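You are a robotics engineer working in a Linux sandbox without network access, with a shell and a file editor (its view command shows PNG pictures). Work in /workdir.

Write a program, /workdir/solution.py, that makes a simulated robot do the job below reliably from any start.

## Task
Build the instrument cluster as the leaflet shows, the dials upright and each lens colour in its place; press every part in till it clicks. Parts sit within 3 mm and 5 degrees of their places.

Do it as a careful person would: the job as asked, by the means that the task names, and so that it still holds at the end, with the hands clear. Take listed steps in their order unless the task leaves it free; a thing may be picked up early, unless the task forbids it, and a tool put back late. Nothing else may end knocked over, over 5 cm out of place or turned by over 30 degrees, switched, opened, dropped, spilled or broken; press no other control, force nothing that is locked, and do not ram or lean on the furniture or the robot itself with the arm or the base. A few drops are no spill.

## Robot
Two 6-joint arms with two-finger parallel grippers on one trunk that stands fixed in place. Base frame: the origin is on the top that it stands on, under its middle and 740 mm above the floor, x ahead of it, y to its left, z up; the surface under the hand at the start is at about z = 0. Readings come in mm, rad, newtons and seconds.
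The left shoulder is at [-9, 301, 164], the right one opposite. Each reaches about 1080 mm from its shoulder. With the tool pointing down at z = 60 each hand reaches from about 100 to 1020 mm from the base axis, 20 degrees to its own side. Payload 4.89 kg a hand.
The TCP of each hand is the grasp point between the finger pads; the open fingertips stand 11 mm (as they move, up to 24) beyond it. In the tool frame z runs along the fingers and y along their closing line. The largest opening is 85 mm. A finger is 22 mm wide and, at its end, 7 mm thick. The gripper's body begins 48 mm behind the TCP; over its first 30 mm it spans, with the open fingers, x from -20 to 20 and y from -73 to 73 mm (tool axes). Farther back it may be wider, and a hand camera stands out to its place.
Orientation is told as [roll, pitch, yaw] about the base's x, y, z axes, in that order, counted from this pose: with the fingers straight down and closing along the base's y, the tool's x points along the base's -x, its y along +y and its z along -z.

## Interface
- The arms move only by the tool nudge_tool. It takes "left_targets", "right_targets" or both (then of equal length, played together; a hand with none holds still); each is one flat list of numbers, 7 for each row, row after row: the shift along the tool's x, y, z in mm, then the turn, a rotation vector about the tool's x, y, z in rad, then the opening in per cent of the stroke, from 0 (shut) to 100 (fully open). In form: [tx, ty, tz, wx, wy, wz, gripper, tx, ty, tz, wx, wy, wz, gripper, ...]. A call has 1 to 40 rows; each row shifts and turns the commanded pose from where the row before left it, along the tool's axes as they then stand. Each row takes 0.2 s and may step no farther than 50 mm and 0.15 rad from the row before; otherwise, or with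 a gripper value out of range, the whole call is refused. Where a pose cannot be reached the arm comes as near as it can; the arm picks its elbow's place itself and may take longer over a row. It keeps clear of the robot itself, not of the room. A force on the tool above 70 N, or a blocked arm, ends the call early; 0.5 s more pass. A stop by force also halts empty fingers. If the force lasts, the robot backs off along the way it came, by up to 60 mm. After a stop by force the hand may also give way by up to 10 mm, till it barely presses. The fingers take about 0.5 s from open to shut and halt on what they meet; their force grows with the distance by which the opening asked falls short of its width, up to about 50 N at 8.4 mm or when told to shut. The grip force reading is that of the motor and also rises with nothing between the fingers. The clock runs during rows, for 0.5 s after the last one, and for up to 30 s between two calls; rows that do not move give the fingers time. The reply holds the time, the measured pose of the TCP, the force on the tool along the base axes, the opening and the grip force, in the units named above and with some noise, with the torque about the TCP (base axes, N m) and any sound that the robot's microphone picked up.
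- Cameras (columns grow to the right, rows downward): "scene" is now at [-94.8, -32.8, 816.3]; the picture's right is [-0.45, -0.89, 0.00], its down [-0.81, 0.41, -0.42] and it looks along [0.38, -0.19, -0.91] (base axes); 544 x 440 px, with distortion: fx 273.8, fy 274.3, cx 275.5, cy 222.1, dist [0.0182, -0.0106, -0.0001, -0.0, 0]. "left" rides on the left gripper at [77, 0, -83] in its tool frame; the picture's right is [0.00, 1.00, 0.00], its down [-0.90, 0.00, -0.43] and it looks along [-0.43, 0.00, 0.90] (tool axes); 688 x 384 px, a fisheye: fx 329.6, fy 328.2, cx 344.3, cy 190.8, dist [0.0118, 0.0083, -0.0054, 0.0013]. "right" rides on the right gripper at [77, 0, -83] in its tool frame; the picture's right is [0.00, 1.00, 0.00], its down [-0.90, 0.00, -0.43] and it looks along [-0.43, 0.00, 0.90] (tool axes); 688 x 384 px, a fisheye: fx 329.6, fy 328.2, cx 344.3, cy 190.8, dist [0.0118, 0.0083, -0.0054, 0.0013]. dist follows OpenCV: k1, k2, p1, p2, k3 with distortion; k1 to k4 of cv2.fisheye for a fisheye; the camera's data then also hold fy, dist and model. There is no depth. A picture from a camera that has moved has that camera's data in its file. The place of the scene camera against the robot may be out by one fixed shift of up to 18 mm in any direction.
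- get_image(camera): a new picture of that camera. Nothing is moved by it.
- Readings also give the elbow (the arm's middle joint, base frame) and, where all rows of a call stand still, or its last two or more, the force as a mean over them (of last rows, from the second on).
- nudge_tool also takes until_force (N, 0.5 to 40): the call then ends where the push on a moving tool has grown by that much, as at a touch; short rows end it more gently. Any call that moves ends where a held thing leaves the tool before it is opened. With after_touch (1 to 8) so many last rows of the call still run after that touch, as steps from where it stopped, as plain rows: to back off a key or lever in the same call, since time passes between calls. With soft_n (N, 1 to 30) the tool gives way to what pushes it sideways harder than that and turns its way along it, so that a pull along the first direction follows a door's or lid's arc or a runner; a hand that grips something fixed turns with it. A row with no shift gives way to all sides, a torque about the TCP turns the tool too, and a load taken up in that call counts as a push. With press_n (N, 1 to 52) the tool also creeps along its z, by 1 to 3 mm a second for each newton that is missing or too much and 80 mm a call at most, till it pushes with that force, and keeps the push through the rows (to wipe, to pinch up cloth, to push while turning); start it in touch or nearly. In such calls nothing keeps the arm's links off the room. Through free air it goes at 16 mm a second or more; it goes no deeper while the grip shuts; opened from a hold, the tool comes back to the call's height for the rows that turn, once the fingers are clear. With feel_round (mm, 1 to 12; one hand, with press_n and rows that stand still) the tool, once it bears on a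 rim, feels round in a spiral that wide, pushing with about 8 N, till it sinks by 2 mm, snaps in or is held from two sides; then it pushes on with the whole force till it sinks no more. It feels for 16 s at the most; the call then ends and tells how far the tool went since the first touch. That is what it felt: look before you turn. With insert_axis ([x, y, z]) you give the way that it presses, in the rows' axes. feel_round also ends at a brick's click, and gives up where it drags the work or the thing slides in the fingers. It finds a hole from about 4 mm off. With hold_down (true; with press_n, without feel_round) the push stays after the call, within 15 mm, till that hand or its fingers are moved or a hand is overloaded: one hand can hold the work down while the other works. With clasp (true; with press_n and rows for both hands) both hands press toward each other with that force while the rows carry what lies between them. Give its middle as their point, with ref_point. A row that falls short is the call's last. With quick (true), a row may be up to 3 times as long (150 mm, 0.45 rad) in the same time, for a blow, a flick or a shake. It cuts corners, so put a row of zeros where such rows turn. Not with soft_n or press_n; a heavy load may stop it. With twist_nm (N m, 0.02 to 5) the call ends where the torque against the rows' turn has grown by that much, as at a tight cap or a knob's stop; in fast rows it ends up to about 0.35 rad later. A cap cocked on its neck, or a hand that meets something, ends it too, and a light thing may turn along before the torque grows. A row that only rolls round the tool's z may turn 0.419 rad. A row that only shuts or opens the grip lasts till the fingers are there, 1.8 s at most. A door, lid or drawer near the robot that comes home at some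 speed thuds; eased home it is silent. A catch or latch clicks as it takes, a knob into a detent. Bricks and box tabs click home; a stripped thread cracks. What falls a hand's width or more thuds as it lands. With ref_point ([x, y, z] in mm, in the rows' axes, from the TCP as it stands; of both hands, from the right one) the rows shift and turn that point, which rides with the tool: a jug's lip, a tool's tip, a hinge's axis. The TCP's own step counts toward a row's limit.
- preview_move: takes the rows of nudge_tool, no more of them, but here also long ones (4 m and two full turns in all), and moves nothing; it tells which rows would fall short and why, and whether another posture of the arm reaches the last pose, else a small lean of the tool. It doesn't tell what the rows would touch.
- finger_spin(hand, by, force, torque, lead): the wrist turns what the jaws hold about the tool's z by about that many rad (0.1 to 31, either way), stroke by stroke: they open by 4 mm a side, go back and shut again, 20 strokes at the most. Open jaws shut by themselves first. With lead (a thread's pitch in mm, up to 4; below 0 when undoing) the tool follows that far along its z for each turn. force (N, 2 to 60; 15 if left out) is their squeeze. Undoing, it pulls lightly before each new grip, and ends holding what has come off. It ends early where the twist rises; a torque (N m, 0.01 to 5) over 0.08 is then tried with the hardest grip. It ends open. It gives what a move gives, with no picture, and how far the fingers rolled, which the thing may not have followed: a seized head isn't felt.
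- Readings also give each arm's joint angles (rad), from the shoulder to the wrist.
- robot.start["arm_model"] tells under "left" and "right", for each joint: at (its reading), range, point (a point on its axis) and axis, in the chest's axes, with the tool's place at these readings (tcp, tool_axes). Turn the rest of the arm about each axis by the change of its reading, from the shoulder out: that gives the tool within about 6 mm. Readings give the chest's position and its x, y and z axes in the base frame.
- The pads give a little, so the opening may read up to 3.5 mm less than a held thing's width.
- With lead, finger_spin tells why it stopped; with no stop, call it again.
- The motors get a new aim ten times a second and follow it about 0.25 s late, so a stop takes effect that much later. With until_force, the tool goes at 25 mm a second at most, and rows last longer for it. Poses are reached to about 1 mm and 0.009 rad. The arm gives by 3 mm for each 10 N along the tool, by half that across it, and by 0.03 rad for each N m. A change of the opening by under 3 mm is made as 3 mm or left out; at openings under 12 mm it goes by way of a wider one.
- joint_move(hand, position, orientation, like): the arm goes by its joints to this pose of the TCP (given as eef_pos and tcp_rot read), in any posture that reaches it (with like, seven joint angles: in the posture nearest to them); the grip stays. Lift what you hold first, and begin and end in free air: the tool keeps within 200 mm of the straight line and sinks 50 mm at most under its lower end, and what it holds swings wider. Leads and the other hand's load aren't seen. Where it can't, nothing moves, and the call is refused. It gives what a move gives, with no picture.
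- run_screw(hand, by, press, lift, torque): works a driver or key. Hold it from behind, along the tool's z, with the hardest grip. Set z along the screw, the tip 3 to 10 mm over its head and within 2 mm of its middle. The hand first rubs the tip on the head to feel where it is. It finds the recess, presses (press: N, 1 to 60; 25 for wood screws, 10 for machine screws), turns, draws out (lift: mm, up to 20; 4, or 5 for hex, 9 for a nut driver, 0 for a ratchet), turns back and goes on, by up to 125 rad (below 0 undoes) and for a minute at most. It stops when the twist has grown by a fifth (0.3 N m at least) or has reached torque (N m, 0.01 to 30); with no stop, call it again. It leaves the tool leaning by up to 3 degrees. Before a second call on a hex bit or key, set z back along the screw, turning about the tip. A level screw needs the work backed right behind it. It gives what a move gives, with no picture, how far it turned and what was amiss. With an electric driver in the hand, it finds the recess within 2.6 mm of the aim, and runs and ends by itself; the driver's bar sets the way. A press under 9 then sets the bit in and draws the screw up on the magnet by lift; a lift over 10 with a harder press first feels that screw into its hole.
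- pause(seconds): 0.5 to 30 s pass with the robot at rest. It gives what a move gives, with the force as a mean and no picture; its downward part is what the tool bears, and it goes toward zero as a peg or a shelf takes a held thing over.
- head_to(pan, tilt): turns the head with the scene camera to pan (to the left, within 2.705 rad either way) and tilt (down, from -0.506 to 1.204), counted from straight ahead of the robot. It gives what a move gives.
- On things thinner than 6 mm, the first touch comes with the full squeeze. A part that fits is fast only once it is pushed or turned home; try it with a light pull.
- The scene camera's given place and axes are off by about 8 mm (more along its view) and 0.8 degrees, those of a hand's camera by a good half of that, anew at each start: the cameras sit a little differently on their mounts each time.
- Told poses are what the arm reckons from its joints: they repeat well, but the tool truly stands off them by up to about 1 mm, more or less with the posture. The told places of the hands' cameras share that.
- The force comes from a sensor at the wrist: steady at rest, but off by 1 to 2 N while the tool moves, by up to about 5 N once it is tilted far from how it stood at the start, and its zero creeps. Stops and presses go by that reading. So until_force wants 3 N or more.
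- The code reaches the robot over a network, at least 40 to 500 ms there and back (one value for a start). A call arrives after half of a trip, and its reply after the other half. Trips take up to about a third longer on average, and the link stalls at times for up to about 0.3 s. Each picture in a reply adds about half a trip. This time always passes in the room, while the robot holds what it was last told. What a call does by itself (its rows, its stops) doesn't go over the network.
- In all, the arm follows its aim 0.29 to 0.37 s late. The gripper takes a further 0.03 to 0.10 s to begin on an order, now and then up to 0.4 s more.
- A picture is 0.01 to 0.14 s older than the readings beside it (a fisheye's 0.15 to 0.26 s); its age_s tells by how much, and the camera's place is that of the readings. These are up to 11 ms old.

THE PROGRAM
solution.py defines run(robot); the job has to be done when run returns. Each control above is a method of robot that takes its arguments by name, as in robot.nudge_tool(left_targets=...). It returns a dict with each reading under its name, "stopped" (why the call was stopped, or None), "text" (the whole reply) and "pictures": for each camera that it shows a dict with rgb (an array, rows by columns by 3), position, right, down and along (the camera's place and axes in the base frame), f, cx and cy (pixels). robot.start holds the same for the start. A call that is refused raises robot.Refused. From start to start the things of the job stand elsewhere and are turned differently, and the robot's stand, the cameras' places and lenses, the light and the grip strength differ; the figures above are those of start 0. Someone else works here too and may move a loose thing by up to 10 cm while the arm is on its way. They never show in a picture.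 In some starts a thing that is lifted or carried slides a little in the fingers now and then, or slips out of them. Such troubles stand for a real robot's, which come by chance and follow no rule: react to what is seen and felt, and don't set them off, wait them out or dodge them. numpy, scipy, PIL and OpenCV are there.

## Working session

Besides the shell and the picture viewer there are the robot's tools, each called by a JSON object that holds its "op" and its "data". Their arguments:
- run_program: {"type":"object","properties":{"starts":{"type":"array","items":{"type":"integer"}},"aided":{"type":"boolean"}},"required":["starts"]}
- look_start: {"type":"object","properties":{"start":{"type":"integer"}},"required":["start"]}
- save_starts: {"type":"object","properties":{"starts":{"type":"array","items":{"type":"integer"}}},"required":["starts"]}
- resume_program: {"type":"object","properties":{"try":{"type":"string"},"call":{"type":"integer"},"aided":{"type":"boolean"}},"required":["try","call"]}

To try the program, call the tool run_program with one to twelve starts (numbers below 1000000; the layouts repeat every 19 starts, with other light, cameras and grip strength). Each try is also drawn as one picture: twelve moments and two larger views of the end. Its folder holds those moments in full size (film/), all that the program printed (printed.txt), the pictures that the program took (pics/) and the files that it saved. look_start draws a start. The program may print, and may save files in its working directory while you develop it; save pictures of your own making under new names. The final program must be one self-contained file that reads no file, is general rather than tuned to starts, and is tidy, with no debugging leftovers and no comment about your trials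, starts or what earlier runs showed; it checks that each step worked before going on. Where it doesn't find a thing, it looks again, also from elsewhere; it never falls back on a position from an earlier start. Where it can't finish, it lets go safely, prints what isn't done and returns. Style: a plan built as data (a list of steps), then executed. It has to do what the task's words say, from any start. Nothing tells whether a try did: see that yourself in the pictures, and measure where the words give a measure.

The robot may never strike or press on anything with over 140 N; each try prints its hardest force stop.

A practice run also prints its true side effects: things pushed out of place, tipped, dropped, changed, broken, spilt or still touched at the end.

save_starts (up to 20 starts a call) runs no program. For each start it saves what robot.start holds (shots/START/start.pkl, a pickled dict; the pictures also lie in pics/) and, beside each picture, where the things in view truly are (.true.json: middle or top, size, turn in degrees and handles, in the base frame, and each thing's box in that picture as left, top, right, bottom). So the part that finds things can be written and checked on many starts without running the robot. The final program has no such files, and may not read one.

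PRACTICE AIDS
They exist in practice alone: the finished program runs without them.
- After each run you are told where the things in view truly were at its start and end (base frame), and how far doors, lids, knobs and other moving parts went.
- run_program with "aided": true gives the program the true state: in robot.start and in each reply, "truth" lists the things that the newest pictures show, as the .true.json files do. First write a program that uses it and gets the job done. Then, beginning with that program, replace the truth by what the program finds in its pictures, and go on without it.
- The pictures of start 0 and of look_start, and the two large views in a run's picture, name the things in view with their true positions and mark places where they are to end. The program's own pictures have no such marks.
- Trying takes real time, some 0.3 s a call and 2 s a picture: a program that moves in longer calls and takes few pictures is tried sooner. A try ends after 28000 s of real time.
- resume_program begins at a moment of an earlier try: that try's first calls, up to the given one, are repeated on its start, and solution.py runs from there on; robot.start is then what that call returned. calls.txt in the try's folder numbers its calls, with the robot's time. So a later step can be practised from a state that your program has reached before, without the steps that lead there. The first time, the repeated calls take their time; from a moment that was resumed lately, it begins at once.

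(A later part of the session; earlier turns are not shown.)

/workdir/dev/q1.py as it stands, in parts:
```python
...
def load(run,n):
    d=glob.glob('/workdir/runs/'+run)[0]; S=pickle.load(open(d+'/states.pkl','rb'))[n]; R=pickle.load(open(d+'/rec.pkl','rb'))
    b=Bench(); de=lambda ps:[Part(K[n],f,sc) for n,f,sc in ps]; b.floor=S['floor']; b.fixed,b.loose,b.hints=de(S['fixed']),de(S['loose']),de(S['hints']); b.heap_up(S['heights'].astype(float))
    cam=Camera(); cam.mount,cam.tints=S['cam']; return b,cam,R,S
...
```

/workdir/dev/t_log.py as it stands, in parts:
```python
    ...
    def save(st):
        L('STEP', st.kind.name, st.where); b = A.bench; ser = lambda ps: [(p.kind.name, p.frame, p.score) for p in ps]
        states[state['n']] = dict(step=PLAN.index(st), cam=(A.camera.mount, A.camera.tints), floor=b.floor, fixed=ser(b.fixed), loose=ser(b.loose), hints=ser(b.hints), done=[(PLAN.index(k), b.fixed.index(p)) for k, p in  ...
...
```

{"op": "run_program", "data": {"starts": [173,174,175,176,177,178,179,180,181,182]}}

```text
start 173: the program ran to its end; ended at 1052 s after 509 calls; force stops 0; side effects: none; picture: runs/070_start173/film.png
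truly, at the start (base frame, mm): warning bulb middle [472.0, -354.0, 6.0], turned 105.0 degrees; warning bulb middle [422.0, -107.0, 6.0], turned 116.0 degrees; warning bulb middle [420.0, -185.0, 6.0], turned -116.0 degrees; warning bulb middle [398.0, -23.0, 6.0], turned 162.0 degrees; warning bulb middle [279.0, -321.0, 6.0], turned 104.0 degrees; speedometer middle [197.0, -91.0, 13.0], turned -88.0 degrees; fuel gauge middle [492.0, 24.0, 13.0], turned -100.0 degrees; cluster cover middle [252.0, -460.0, 20.0], turned 123.0 degrees; large bezel middle [250.0, 8.0, 7.0], turned -43.0 degrees; small bezel middle [324.0, -96.0, 7.0], turned -130.0 degrees; orange lens middle [423.0, -241.0, 8.0], turned -146.0 degrees; green lens middle [477.0, -296.0, 8.0], turned 73.0 degrees; blue lens middle [157.0, -214.0, 8.0], turned 38.0 degrees; red lens middle [508.0, -504.0, 8.0], turned 154.0 degrees; orange lens middle [435.0, -403.0, 8.0], turned -113.0 degrees; friction plate middle [408.0, -635.0, 12.0], turned -90.0 degrees
truly, at the end (base frame, mm): warning bulb middle [307.0, -255.0, 32.0], turned 59.0 degrees; warning bulb middle [307.0, -223.0, 32.0], turned 58.0 degrees; warning bulb middle [307.0, -319.0, 32.0], turned 59.0 degrees; warning bulb middle [307.0, -287.0, 32.0], turned 61.0 degrees; warning bulb middle [307.0, -191.0, 32.0], turned -31.0 degrees; speedometer middle [356.0, -220.0, 29.0], turned -91.0 degrees; fuel gauge middle [356.0, -297.0, 29.0], turned -90.0 degrees; cluster cover middle [339.0, -255.0, 42.0], turned -90.0 degrees; large bezel middle [354.0, -220.0, 50.0], turned -71.0 degrees; small bezel middle [354.0, -297.0, 50.0], turned -158.0 degrees; orange lens middle [307.0, -191.0, 51.0], turned -86.0 degrees; green lens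 middle [307.0, -223.0, 51.0], turned 87.0 degrees; blue lens middle [307.0, -255.0, 51.0], turned 68.0 degrees; red lens middle [307.0, -287.0, 51.0], turned -176.0 degrees; orange lens middle [307.0, -319.0, 51.0], turned -158.0 degrees; leaflet middle [616.0, -243.0, 133.0], turned -88.0 degrees

start 174: the program ran to its end; ended at 1055 s after 581 calls; force stops 0; side effects: none; picture: runs/070_start174/film.png
truly, at the start (base frame, mm): warning bulb middle [271.0, -221.0, 6.0], turned -144.0 degrees; warning bulb middle [182.0, -126.0, 6.0], turned 10.0 degrees; warning bulb middle [313.0, -121.0, 6.0], turned 28.0 degrees; warning bulb middle [272.0, -266.0, 6.0], turned -171.0 degrees; warning bulb middle [431.0, -140.0, 6.0], turned -6.0 degrees; speedometer middle [230.0, 47.0, 13.0], turned -71.0 degrees; fuel gauge middle [413.0, -64.0, 13.0], turned -79.0 degrees; cluster cover middle [226.0, -470.0, 20.0], turned -154.0 degrees; large bezel middle [326.0, -24.0, 7.0], turned -86.0 degrees; small bezel middle [135.0, -208.0, 7.0], turned 133.0 degrees; orange lens middle [430.0, -207.0, 8.0], turned 115.0 degrees; green lens middle [384.0, -414.0, 8.0], turned -32.0 degrees; blue lens middle [123.0, -290.0, 8.0], turned -139.0 degrees; red lens middle [450.0, -256.0, 8.0], turned 45.0 degrees; orange lens middle [470.0, -380.0, 8.0], turned 124.0 degrees; leaflet middle [615.0, -270.0, 133.0], turned -90.0 degrees
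truly, at the end (base frame, mm): warning bulb middle [307.0, -191.0, 32.0], turned -74.0 degrees; warning bulb middle [307.0, -255.0, 32.0], turned 38.0 degrees; warning bulb middle [307.0, -319.0, 32.0], turned 59.0 degrees; warning bulb middle [307.0, -223.0, 32.0], turned 59.0 degrees; warning bulb middle [307.0, -287.0, 32.0], turned 59.0 degrees; speedometer middle [356.0, -220.0, 29.0], turned -90.0 degrees; fuel gauge middle [356.0, -297.0, 29.0], turned -89.0 degrees; cluster cover middle [339.0, -255.0, 42.0], turned -90.0 degrees; large bezel middle [354.0, -220.0, 50.0], turned -113.0 degrees; small bezel middle [354.0, -297.0, 50.0], turned 74.0 degrees; orange lens middle [307.0, -319.0, 51.0], turned 40.0 degrees; green lens middle [307.0, -223.0, 51.0], turned 13.0 degrees; blue lens middle [307.0, -255.0, 51.0], turned -34.0 degrees; red lens middle [307.0, -287.0, 51.0], turned 46.0 degrees; orange lens middle [307.0, -191.0, 51.0], turned -161.0 degrees; leaflet middle [615.0, -270.0, 133.0], turned -90.0 degrees
The bulb for socket 3: the fingers closed to 0 mm instead of 12.

start 175: the program ran to its end; ended at 777 s after 445 calls; force stops 0; side effects: none; picture: runs/070_start175/film.png
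truly, at the start (base frame, mm): warning bulb middle [473.0, -341.0, 6.0], turned -93.0 degrees; warning bulb middle [439.0, -194.0, 6.0], turned 142.0 degrees; warning bulb middle [155.0, -270.0, 6.0], turned -141.0 degrees; warning bulb middle [187.0, -107.0, 6.0], turned 96.0 degrees; speedometer middle [226.0, 12.0, 13.0], turned -152.0 degrees; fuel gauge middle [316.0, 4.0, 13.0], turned 137.0 degrees; cluster cover middle [296.0, -454.0, 20.0], turned -98.0 degrees; large bezel middle [440.0, -70.0, 7.0], turned 114.0 degrees; small bezel middle [98.0, -169.0, 7.0], turned -138.0 degrees; orange lens middle [319.0, -70.0, 8.0], turned -90.0 degrees; green lens middle [167.0, -513.0, 8.0], turned -13.0 degrees; blue lens middle [256.0, -332.0, 8.0], turned 113.0 degrees; red lens middle [455.0, -271.0, 8.0], turned -29.0 degrees; orange lens middle [447.0, -436.0, 8.0], turned -110.0 degrees; friction plate middle [408.0, -635.0, 12.0], turned -90.0 degrees; leaflet middle [609.0, -251.0, 133.0], turned -86.0 degrees
truly, at the end (base frame, mm): warning bulb middle [307.0, -255.0, 32.0], turned 58.0 degrees; warning bulb middle [307.0, -223.0, 32.0], turned 58.0 degrees; warning bulb middle [307.0, -191.0, 32.0], turned -28.0 degrees; warning bulb middle [307.0, -287.0, 32.0], turned 60.0 degrees; speedometer middle [356.0, -220.0, 29.0], turned -88.0 degrees; fuel gauge middle [356.0, -297.0, 29.0], turned -91.0 degrees; cluster cover middle [339.0, -255.0, 42.0], turned -90.0 degrees; large bezel middle [354.0, -220.0, 50.0], turned 101.0 degrees; small bezel middle [354.0, -297.0, 50.0], turned 179.0 degrees; orange lens middle [307.0, -319.0, 51.0], turned -179.0 degrees; green lens middle [307.0, -223.0, 51.0], turned 167.0 degrees; blue lens middle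 [307.0, -255.0, 51.0], turned 158.0 degrees; red lens middle [307.0, -287.0, 51.0], turned -29.0 degrees; orange lens middle [308.0, -191.0, 51.0], turned -140.0 degrees; leaflet middle [609.0, -251.0, 133.0], turned -86.0 degrees; friction plate middle [275.0, -635.0, 12.0], turned -90.0 degrees
The fuel gauge for the right well: the fingers closed to 0 mm instead of 45.

start 176: the program ran to its end; ended at 1058 s after 490 calls; force stops 0; side effects: none; picture: runs/070_start176/film.png
truly, at the start (base frame, mm): warning bulb middle [414.0, -70.0, 6.0], turned 108.0 degrees; warning bulb middle [200.0, -293.0, 6.0], turned 103.0 degrees; warning bulb middle [244.0, -69.0, 6.0], turned -20.0 degrees; warning bulb middle [427.0, -136.0, 6.0], turned 33.0 degrees; warning bulb middle [195.0, -477.0, 6.0], turned -141.0 degrees; speedometer middle [221.0, -164.0, 13.0], turned -164.0 degrees; fuel gauge middle [257.0, -268.0, 13.0], turned 158.0 degrees; cluster cover middle [282.0, -522.0, 20.0], turned -92.0 degrees; large bezel middle [345.0, -162.0, 7.0], turned 82.0 degrees; small bezel middle [426.0, -242.0, 7.0], turned 54.0 degrees; orange lens middle [284.0, -170.0, 8.0], turned -77.0 degrees; green lens middle [379.0, -434.0, 8.0], turned -113.0 degrees; blue lens middle [155.0, -308.0, 8.0], turned 48.0 degrees; red lens middle [497.0, -506.0, 8.0], turned 18.0 degrees; orange lens middle [434.0, -432.0, 8.0], turned -36.0 degrees; leaflet middle [607.0, -258.0, 133.0], turned -90.0 degrees
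truly, at the end (base frame, mm): warning bulb middle [307.0, -369.0, 32.0], turned 58.0 degrees; warning bulb middle [307.0, -241.0, 32.0], turned -74.0 degrees; warning bulb middle [307.0, -305.0, 32.0], turned 58.0 degrees; warning bulb middle [307.0, -273.0, 32.0], turned 60.0 degrees; warning bulb middle [307.0, -337.0, 32.0], turned 61.0 degrees; speedometer middle [356.0, -270.0, 29.0], turned -89.0 degrees; fuel gauge middle [356.0, -347.0, 29.0], turned -89.0 degrees; cluster cover middle [339.0, -305.0, 42.0], turned -90.0 degrees; large bezel middle [354.0, -270.0, 50.0], turned 24.0 degrees; small bezel middle [354.0, -347.0, 50.0], turned 41.0 degrees; orange lens middle [307.0, -369.0, 51.0], turned -167.0 degrees; green lens middle [307.0, -273.0, 51.0], turned -67.0 degrees; blue lens middle [307.0, -305.0, 51.0], turned 34.0 degrees; red lens middle [307.0, -337.0, 51.0], turned 33.0 degrees; orange lens middle [307.0, -241.0, 51.0], turned 55.0 degrees; leaflet middle [607.0, -258.0, 133.0], turned -90.0 degrees

start 177: the program ran to its end; ended at 867 s after 508 calls; force stops 0; side effects: none; picture: runs/070_start177/film.png
truly, at the start (base frame, mm): warning bulb middle [319.0, -131.0, 6.0], turned -156.0 degrees; warning bulb middle [416.0, -217.0, 6.0], turned 112.0 degrees; warning bulb middle [190.0, -336.0, 6.0], turned -8.0 degrees; warning bulb middle [256.0, -336.0, 6.0], turned -100.0 degrees; warning bulb middle [340.0, -565.0, 6.0], turned -85.0 degrees; speedometer middle [128.0, -113.0, 13.0], turned 83.0 degrees; fuel gauge middle [468.0, -259.0, 13.0], turned -172.0 degrees; cluster cover middle [218.0, -553.0, 20.0], turned -45.0 degrees; large bezel middle [449.0, -355.0, 7.0], turned 160.0 degrees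; small bezel middle [320.0, -189.0, 7.0], turned 13.0 degrees; orange lens middle [455.0, -525.0, 8.0], turned 30.0 degrees; green lens middle [396.0, -529.0, 8.0], turned 12.0 degrees; blue lens middle [463.0, -572.0, 8.0], turned -109.0 degrees; red lens middle [138.0, -309.0, 8.0], turned 129.0 degrees; orange lens middle [421.0, -613.0, 8.0], turned -105.0 degrees; clutch spring middle [337.0, -841.0, 12.0], turned -90.0 degrees
truly, at the end (base frame, mm): warning bulb middle [307.0, -387.0, 32.0], turned 59.0 degrees; warning bulb middle [307.0, -323.0, 32.0], turned 61.0 degrees; warning bulb middle [307.0, -355.0, 32.0], turned 60.0 degrees; warning bulb middle [307.0, -291.0, 32.0], turned -73.0 degrees; warning bulb middle [307.0, -419.0, 32.0], turned 59.0 degrees; speedometer middle [356.0, -320.0, 29.0], turned -87.0 degrees; fuel gauge middle [356.0, -397.0, 29.0], turned -89.0 degrees; cluster cover middle [339.0, -355.0, 42.0], turned -90.0 degrees; large bezel middle [354.0, -320.0, 50.0], turned 175.0 degrees; small bezel middle [354.0, -397.0, 50.0], turned -15.0 degrees; orange lens middle [307.0, -419.0, 51.0], turned 1.0 degrees; green lens middle [307.0, -323.0, 51.0], turned 43.0 degrees; blue lens middle [307.0, -355.0, 51.0], turned -124.0 degrees; red lens middle [307.0, -387.0, 51.0], turned 160.0 degrees; orange lens middle [307.0, -291.0, 51.0], turned 0.0 degrees; leaflet middle [609.0, -383.0, 133.0], turned -91.0 degrees

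start 178: the program ran to its end; ended at 970 s after 537 calls; force stops 0; side effects: none; picture: runs/070_start178/film.png
truly, at the start (base frame, mm): warning bulb middle [254.0, -77.0, 6.0], turned -51.0 degrees; warning bulb middle [257.0, -347.0, 6.0], turned 150.0 degrees; warning bulb middle [307.0, -102.0, 6.0], turned 29.0 degrees; warning bulb middle [169.0, -329.0, 6.0], turned -93.0 degrees; warning bulb middle [195.0, -386.0, 6.0], turned -102.0 degrees; speedometer middle [125.0, -21.0, 13.0], turned -143.0 degrees; fuel gauge middle [444.0, -109.0, 13.0], turned -24.0 degrees; cluster cover middle [280.0, -462.0, 20.0], turned -91.0 degrees; large bezel middle [118.0, -232.0, 7.0], turned -43.0 degrees; small bezel middle [432.0, -221.0, 7.0], turned -81.0 degrees; orange lens middle [442.0, -425.0, 8.0], turned -49.0 degrees; green lens middle [153.0, -384.0, 8.0], turned -134.0 degrees; blue lens middle [461.0, -301.0, 8.0], turned 42.0 degrees; red lens middle [272.0, -220.0, 8.0], turned -39.0 degrees; orange lens middle [429.0, -375.0, 8.0], turned 27.0 degrees; leaflet middle [608.0, -210.0, 133.0], turned -92.0 degrees
truly, at the end (base frame, mm): warning bulb middle [307.0, -223.0, 32.0], turned 59.0 degrees; warning bulb middle [307.0, -191.0, 32.0], turned -30.0 degrees; warning bulb middle [307.0, -287.0, 32.0], turned 61.0 degrees; speedometer middle [356.0, -220.0, 29.0], turned -88.0 degrees; fuel gauge middle [356.0, -297.0, 29.0], turned -90.0 degrees; cluster cover middle [339.0, -255.0, 42.0], turned -90.0 degrees; large bezel middle [354.0, -220.0, 50.0], turned -146.0 degrees; small bezel middle [354.0, -297.0, 50.0], turned -95.0 degrees; orange lens middle [307.0, -319.0, 51.0], turned -94.0 degrees;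 green lens middle [307.0, -223.0, 51.0], turned -180.0 degrees; blue lens middle [307.0, -255.0, 51.0], turned 103.0 degrees; red lens middle [307.0, -287.0, 51.0], turned -54.0 degrees; orange lens middle [307.0, -191.0, 51.0], turned 103.0 degrees; leaflet middle [608.0, -210.0, 133.0], turned -92.0 degrees; friction plate middle [275.0, -635.0, 12.0], turned -90.0 degrees; friction plate middle [408.0, -635.0, 12.0], turned -90.0 degrees

start 179: the program ran to its end; ended at 904 s after 538 calls; force stops 0; side effects: none; picture: runs/070_start179/film.png
truly, at the start (base frame, mm): warning bulb middle [132.0, -281.0, 6.0], turned -135.0 degrees; warning bulb middle [450.0, -268.0, 6.0], turned -133.0 degrees; warning bulb middle [250.0, -333.0, 6.0], turned 77.0 degrees; warning bulb middle [329.0, -65.0, 6.0], turned -62.0 degrees; warning bulb middle [179.0, -308.0, 6.0], turned 164.0 degrees; speedometer middle [210.0, -85.0, 13.0], turned -179.0 degrees; fuel gauge middle [440.0, 12.0, 13.0], turned 13.0 degrees; cluster cover middle [211.0, -461.0, 20.0], turned -125.0 degrees; large bezel middle [110.0, -19.0, 7.0], turned 40.0 degrees; small bezel middle [414.0, -86.0, 7.0], turned 152.0 degrees; orange lens middle [153.0, -223.0, 8.0], turned -123.0 degrees; green lens middle [443.0, -379.0, 8.0], turned 109.0 degrees; blue lens middle [252.0, -229.0, 8.0], turned -13.0 degrees; red lens middle [383.0, -494.0, 8.0], turned -39.0 degrees; orange lens middle [422.0, -437.0, 8.0], turned 14.0 degrees; clutch spring middle [337.0, -741.0, 12.0], turned -90.0 degrees
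truly, at the end (base frame, mm): warning bulb middle [307.0, -191.0, 32.0], turned -73.0 degrees; warning bulb middle [307.0, -223.0, 32.0], turned 59.0 degrees; warning bulb middle [307.0, -255.0, 32.0], turned 149.0 degrees; warning bulb middle [307.0, -319.0, 32.0], turned 59.0 degrees; warning bulb middle [307.0, -287.0, 32.0], turned 58.0 degrees; speedometer middle [356.0, -220.0, 29.0], turned -93.0 degrees; fuel gauge middle [356.0, -297.0, 29.0], turned -89.0 degrees; cluster cover middle [339.0, -255.0, 42.0], turned -90.0 degrees; large bezel middle [354.0, -220.0, 50.0], turned -125.0 degrees; small bezel middle [354.0, -297.0, 50.0], turned 123.0 degrees; orange lens middle [307.0, -319.0, 51.0], turned 118.0 degrees; green lens middle [307.0, -223.0, 51.0], turned 123.0 degrees; blue lens middle [307.0, -255.0, 51.0], turned 47.0 degrees; red lens middle [307.0, -287.0, 51.0], turned -9.0 degrees; orange lens middle [307.0, -191.0, 51.0], turned -15.0 degrees; leaflet middle [599.0, -245.0, 133.0], turned -90.0 degrees
The green lens for hole 2: the fingers closed to 0 mm instead of 22.

start 180: the program ran to its end; ended at 835 s after 492 calls; force stops 0; side effects: none; picture: runs/070_start180/film.png
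truly, at the start (base frame, mm): warning bulb middle [185.0, -194.0, 6.0], turned 46.0 degrees; warning bulb middle [400.0, 0.0, 6.0], turned 134.0 degrees; warning bulb middle [188.0, -339.0, 6.0], turned 37.0 degrees; warning bulb middle [149.0, 13.0, 6.0], turned 3.0 degrees; speedometer middle [266.0, -82.0, 13.0], turned 173.0 degrees; fuel gauge middle [229.0, 63.0, 13.0], turned -147.0 degrees; cluster cover middle [231.0, -456.0, 20.0], turned 18.0 degrees; large bezel middle [466.0, -149.0, 7.0], turned 25.0 degrees; small bezel middle [163.0, -130.0, 7.0], turned -9.0 degrees; orange lens middle [480.0, -387.0, 8.0], turned 8.0 degrees; green lens middle [263.0, -348.0, 8.0], turned -143.0 degrees; blue lens middle [433.0, -216.0, 8.0], turned -178.0 degrees; red lens middle [442.0, -261.0, 8.0], turned -61.0 degrees; orange lens middle [379.0, -96.0, 8.0], turned 19.0 degrees; leaflet middle [625.0, -283.0, 133.0], turned -92.0 degrees; footrest nut middle [313.0, 85.0, 7.0], turned -90.0 degrees
truly, at the end (base frame, mm): warning bulb middle [307.0, -191.0, 32.0], turned -74.0 degrees; warning bulb middle [307.0, -223.0, 32.0], turned 60.0 degrees; warning bulb middle [307.0, -255.0, 32.0], turned 57.0 degrees; warning bulb middle [307.0, -287.0, 32.0], turned 60.0 degrees; speedometer middle [356.0, -220.0, 29.0], turned -90.0 degrees; fuel gauge middle [356.0, -297.0, 29.0], turned -89.0 degrees; cluster cover middle [339.0, -255.0, 42.0], turned -90.0 degrees; large bezel middle [354.0, -220.0, 50.0], turned 26.0 degrees; small bezel middle [354.0, -297.0, 50.0], turned -53.0 degrees; orange lens middle [307.0, -191.0, 51.0], turned -36.0 degrees; green lens middle [307.0, -223.0, 51.0], turned -158.0 degrees; blue lens middle [307.0, -255.0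, 51.0], turned -133.0 degrees; red lens middle [307.0, -287.0, 51.0], turned -61.0 degrees; orange lens middle [307.0, -319.0, 51.0], turned -70.0 degrees; leaflet middle [625.0, -283.0, 133.0], turned -92.0 degrees; friction plate middle [275.0, -635.0, 12.0], turned -90.0 degrees

start 181: the program ran to its end; ended at 1095 s after 659 calls; force stops 2, the hardest at 70 N; side effects: none; picture: runs/070_start181/film.png
truly, at the start (base frame, mm): warning bulb middle [223.0, -116.0, 6.0], turned 9.0 degrees; warning bulb middle [167.0, -381.0, 6.0], turned -146.0 degrees; warning bulb middle [137.0, -262.0, 6.0], turned -123.0 degrees; warning bulb middle [338.0, -433.0, 6.0], turned 74.0 degrees; warning bulb middle [454.0, -269.0, 6.0], turned -67.0 degrees; speedometer middle [75.0, -157.0, 13.0], turned -16.0 degrees; fuel gauge middle [407.0, 26.0, 13.0], turned 37.0 degrees; cluster cover middle [216.0, -497.0, 20.0], turned -7.0 degrees; large bezel middle [405.0, -76.0, 7.0], turned -32.0 degrees; small bezel middle [462.0, -182.0, 7.0], turned 20.0 degrees; orange lens middle [439.0, -323.0, 8.0], turned -83.0 degrees; green lens middle [157.0, -335.0, 8.0], turned 144.0 degrees; blue lens middle [389.0, -449.0, 8.0], turned 49.0 degrees; red lens middle [381.0, -511.0, 8.0], turned 33.0 degrees; orange lens middle [261.0, -347.0, 8.0], turned -31.0 degrees; leaflet middle [613.0, -224.0, 133.0], turned -88.0 degrees
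truly, at the end (base frame, mm): warning bulb middle [307.0, -255.0, 32.0], turned 60.0 degrees; warning bulb middle [307.0, -223.0, 32.0], turned 61.0 degrees; warning bulb middle [307.0, -191.0, 32.0], turned -75.0 degrees; speedometer middle [356.0, -220.0, 29.0], turned -90.0 degrees; fuel gauge middle [356.0, -297.0, 29.0], turned -90.0 degrees; cluster cover middle [339.0, -255.0, 42.0], turned -90.0 degrees; large bezel middle [354.0, -220.0, 50.0], turned -46.0 degrees; small bezel middle [354.0, -297.0, 50.0], turned 7.0 degrees; orange lens middle [307.0, -319.0, 51.0], turned -144.0 degrees; green lens middle [307.0, -223.0, 51.0], turned -98.0 degrees; blue lens middle [307.0, -255.0, 51.0], turned 140.0 degrees; red lens middle [307.0, -287.0, 51.0], turned 79.0 degrees; orange lens middle [307.0, -191.0, 51.0], turned -7.0 degrees; leaflet middle [613.0, -224.0, 133.0], turned -88.0 degrees; friction plate middle [275.0, -635.0, 12.0], turned -90.0 degrees; friction plate middle [408.0, -635.0, 12.0], turned -90.0 degrees
The speedometer for the left well: it did not click.

start 182: the program ran to its end; ended at 853 s after 503 calls; force stops 0; side effects: none; picture: runs/070_start182/film.png
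truly, at the start (base frame, mm): warning bulb middle [471.0, -220.0, 6.0], turned -57.0 degrees; warning bulb middle [292.0, 40.0, 6.0], turned 74.0 degrees; warning bulb middle [194.0, -18.0, 6.0], turned 161.0 degrees; warning bulb middle [136.0, 7.0, 6.0], turned -112.0 degrees; warning bulb middle [487.0, -329.0, 6.0], turned -162.0 degrees; speedometer middle [121.0, -102.0, 13.0], turned 123.0 degrees; fuel gauge middle [431.0, -44.0, 13.0], turned -157.0 degrees; cluster cover middle [281.0, -453.0, 20.0], turned 172.0 degrees; large bezel middle [264.0, -66.0, 7.0], turned -70.0 degrees; small bezel middle [418.0, -154.0, 7.0], turned -31.0 degrees; orange lens middle [294.0, -130.0, 8.0], turned 91.0 degrees; green lens middle [441.0, -321.0, 8.0], turned -67.0 degrees; blue lens middle [262.0, -193.0, 8.0], turned 179.0 degrees; red lens middle [271.0, -310.0, 8.0], turned -90.0 degrees; orange lens middle [410.0, -447.0, 8.0], turned -55.0 degrees; friction plate middle [408.0, -635.0, 12.0], turned -90.0 degrees
truly, at the end (base frame, mm): warning bulb middle [307.0, -287.0, 32.0], turned 60.0 degrees; warning bulb middle [307.0, -255.0, 32.0], turned 61.0 degrees; warning bulb middle [307.0, -191.0, 32.0], turned -28.0 degrees; warning bulb middle [307.0, -319.0, 32.0], turned 59.0 degrees; speedometer middle [356.0, -220.0, 29.0], turned -90.0 degrees; fuel gauge middle [356.0, -297.0, 29.0], turned -89.0 degrees; cluster cover middle [339.0, -255.0, 42.0], turned -90.0 degrees; large bezel middle [354.0, -220.0, 50.0], turned -99.0 degrees; small bezel middle [354.0, -297.0, 50.0], turned -45.0 degrees; orange lens middle [307.0, -319.0, 51.0], turned -43.0 degrees; green lens middle [307.0, -223.0, 51.0], turned -52.0 degrees; blue lens middle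 [307.0, -255.0, 51.0], turned -136.0 degrees; red lens middle [307.0, -287.0, 51.0], turned -75.0 degrees; orange lens middle [307.0, -191.0, 51.0], turned 35.0 degrees; leaflet middle [622.0, -305.0, 133.0], turned -89.0 degrees; friction plate middle [275.0, -635.0, 12.0], turned -90.0 degrees
```

View /workdir/runs/070_start181/film.png

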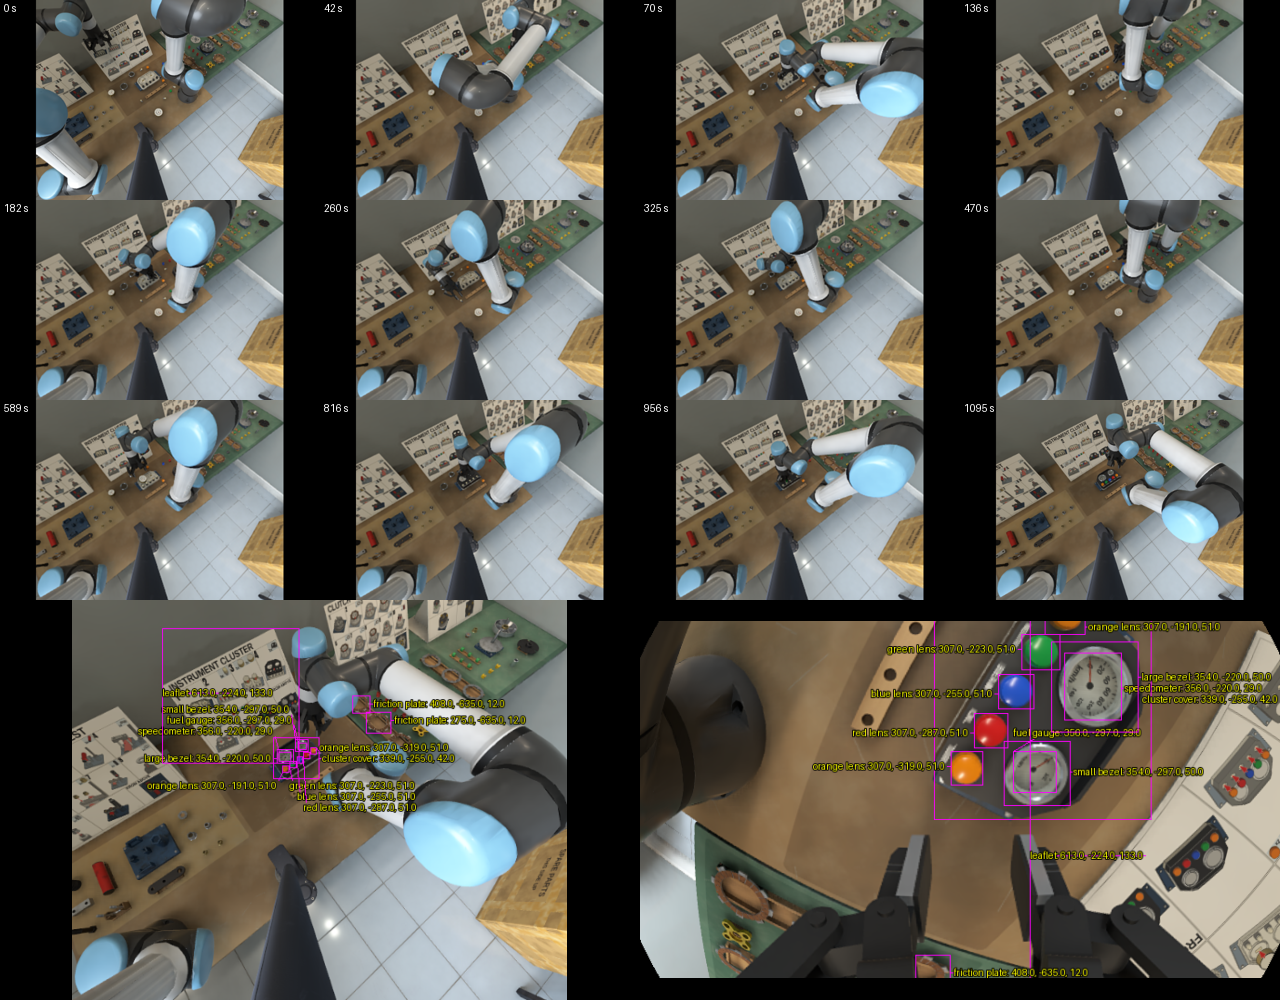

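```bash
cd /workdir/runs/070_start181; ls . film; ls pics | wc -l; head -5 calls.txt; grep -n -i "stop\|click\|pop" calls.txt | head -40
```

```text
.:
calls.txt
film
film.png
pics
printed.txt
solution.py

film:
00_0s.png
01_42s.png
02_70s.png
03_136s.png
04_182s.png
05_260s.png
06_325s.png
07_470s.png
08_589s.png
09_816s.png
10_956s.png
11_1095s.png
152
1 4.1 s nudge_tool
2 5.1 s nudge_tool
3 5.1 s preview_move
4 8.0 s nudge_tool
5 9.0 s nudge_tool
```

```bash
cd /workdir/runs/070_start181; ls pics | head -4; ls pics | grep png | tr '\n' ' '; cat pics/$(ls pics | grep json | sed -n 30p); grep get_image calls.txt | awk '{printf "%s:%s ",$1,$2}'
```

```text
000_left.json
000_left.png
000_right.json
000_right.png
000_left.png 000_right.png 000_scene.png 007_right.png 012_right.png 016_right.png 021_right.png 025_right.png 030_right.png 034_right.png 039_right.png 043_right.png 049_right.png 053_right.png 058_right.png 063_right.png 067_right.png 072_right.png 077_right.png 082_right.png 086_right.png 093_right.png 116_right.png 141_right.png 162_right.png 184_right.png 206_right.png 228_right.png 250_right.png 254_right.png 262_right.png 266_right.png 270_right.png 275_right.png 280_right.png 284_right.png 289_right.png 293_right.png 297_right.png 301_right.png 305_right.png 309_right.png 313_right.png 318_right.png 335_right.png 362_right.png 398_right.png 403_right.png 407_right.png 411_right.png 416_right.png 420_right.png 438_right.png 442_right.png 447_right.png 451_right.png 456_right.png 460_right.png 464_right.png 482_right.png 501_right.png 521_right.png 540_right.png 544_right.png 548_right.png 552_right.png 556_right.png 574_right.png 592_right.png 608_right.png 612_right.png 616_right.png 640_right.png 657_right.png 675_right.png 694_right.png {"position": [307.7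, 140.0, 190.2], "right": [-0.0032, 1.0, -0.0004], "down": [0.9813, 0.0032, 0.1922], "along": [0.1922, 0.0002, -0.9813], "f": 329.6, "cx": 344.3, "cy": 190.8, "fy": 328.2, "dist": [0.0118, 0.0083, -0.0054, 0.0013], "model": "fisheye", "age_s": 0.184}6:9.0 10:12.2 14:15.8 18:19.2 22:21.8 26:25.1 30:27.9 34:31.6 38:35.0 42:48.2 46:51.9 50:56.2 54:61.1 58:65.1 62:71.2 66:76.8 70:81.8 74:85.8 79:119.2 98:151.8 121:189.2 139:217.0 159:257.5 178:293.3 199:321.8 219:359.1 223:364.2 230:370.4 234:376.0 238:384.4 242:392.6 247:400.6 251:403.8 255:407.4 259:410.8 263:413.4 267:416.7 271:419.5 275:423.3 279:426.7 283:448.9 299:471.5 324:531.0 359:588.5 363:592.6 367:598.2 371:603.1 376:613.9 380:618.5 397:647.8 401:651.6 405:657.3 409:662.3 414:673.1 418:680.0 422:687.2 439:717.9 457:752.6 476:788.1 494:822.3 498:825.9 502:830.4 506:835.2 510:841.0 527:868.3 545:902.5 560:926.5 564:930.4 568:935.9 591:973.9 608:1002.1 625:1035.2 643:1067.2 
```

```bash
cd /workdir && cat > dev/bulbs.py <<'E'
"""for unaided runs: the housing as the program's own last picture before the cover shows it"""
import sys,glob,json,numpy as np,cv2
from PIL import Image
def proj(j,p):
    R=np.array([j['right'],j['down'],j['along']]); l=(np.array(p)-j['position'])@R.T
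    a=np.hypot(l[...,0],l[...,1])+1e-9; t=np.arctan2(a,l[...,2]); d=j['dist']; b=t*(1+d[0]*t**2+d[1]*t**4+d[2]*t**6+d[3]*t**8)
    return l[...,:2]*(b/a)[...,None]*[j['f'],j['fy']]+[j['cx'],j['cy']]
rows=[]
for arg in sys.argv[1:]:
    run,y=arg.split(':'); y=float(y); d=glob.glob('/workdir/runs/*start'+run)[-1]
    X,Y=np.meshgrid(np.linspace(400,280,120),np.linspace(y+100,y-100,200),indexing='ij'); P=np.stack([X,Y,np.full_like(X,38)],-1); got=[]
    for f in sorted(glob.glob(d+'/pics/*_right.png'),key=lambda f:int(f.split('/')[-1].split('_')[0])):
        j=json.load(open(f[:-4]+'.json')); px=proj(j,P).astype('f4'); ins=((px>0)&(px<[688,384])).all(-1)
        if ins[70:115,25:175].mean()>.97:
            im=cv2.remap(np.array(Image.open(f).convert('RGB')),px,None,cv2.INTER_CUBIC); got.append((f,im,im[60:78,40:160].mean()))
    light=[g for g in got if g[2]>0.75*got[2][2]]
    ims=[g for g in light][-4:]
    row=[cv2.putText(cv2.resize(g[1],(300,180)),run+' #'+g[0].split('/')[-1][:3],(3,14),0,.5,(255,255,0),1) for g in ims]
    rows.append(np.hstack(row+[np.zeros_like(row[0])]*(4-len(row))))
Image.fromarray(np.vstack(rows)).save('/workdir/dev/bulbs.png')
E
python3 dev/bulbs.py 175:-255 178:-255 180:-255 181:-255 182:-255
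```

```text
(no output)
```

View /workdir/dev/bulbs.png

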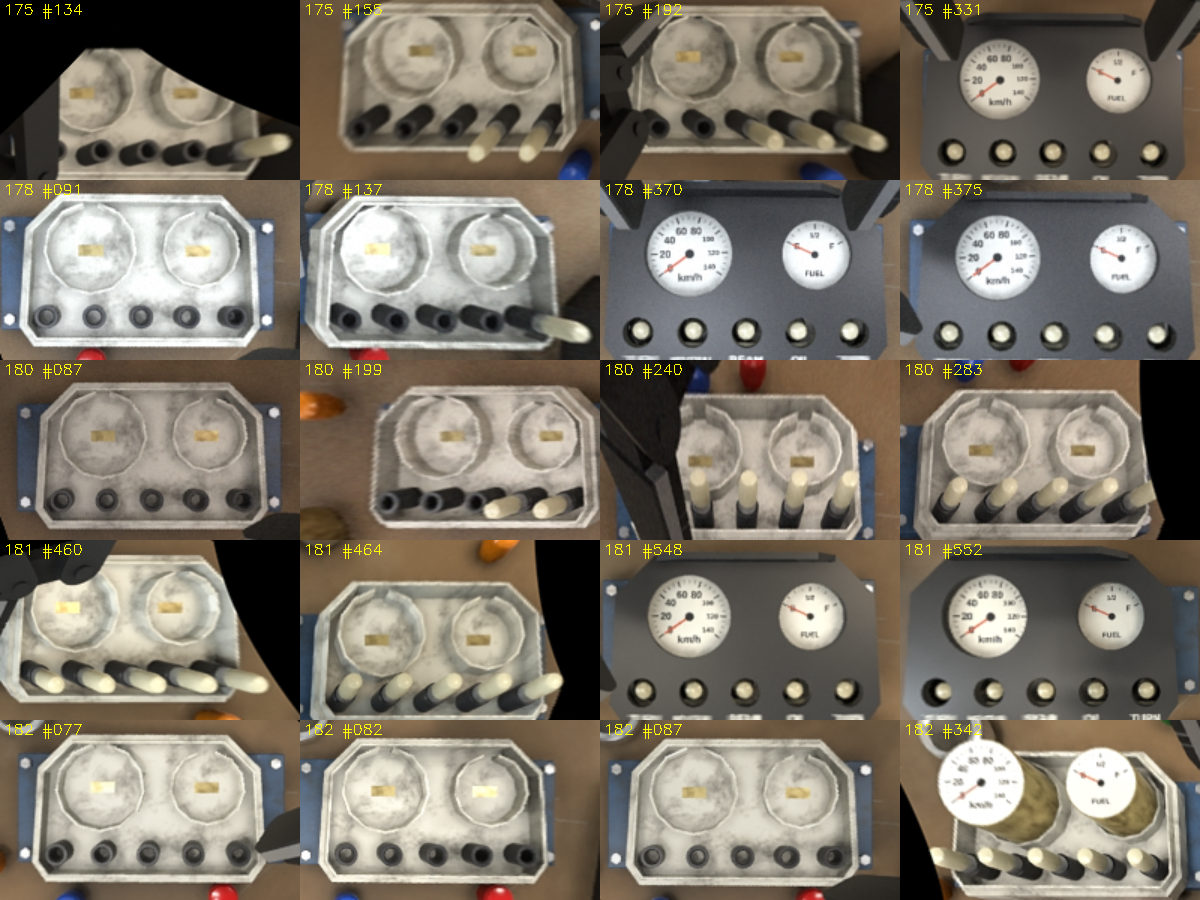

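```bash
cd /workdir/runs/070_start181/pics && python3 - <<'E'
from PIL import Image
import numpy as np,cv2
N=[250,254,262,266,280,318,335,362,398,403,420,438,442,464,482,501]
ims=[cv2.putText(cv2.resize(np.array(Image.open('%03d_right.png'%n).convert('RGB')),(430,240)),str(n),(40,20),0,.6,(255,255,0),2) for n in N]
Image.fromarray(np.vstack([np.hstack(ims[i:i+4]) for i in range(0,16,4)])).save('/workdir/dev/e.png')
E
cat ../printed.txt
```

```text
The speedometer for the left well: it did not click.
```

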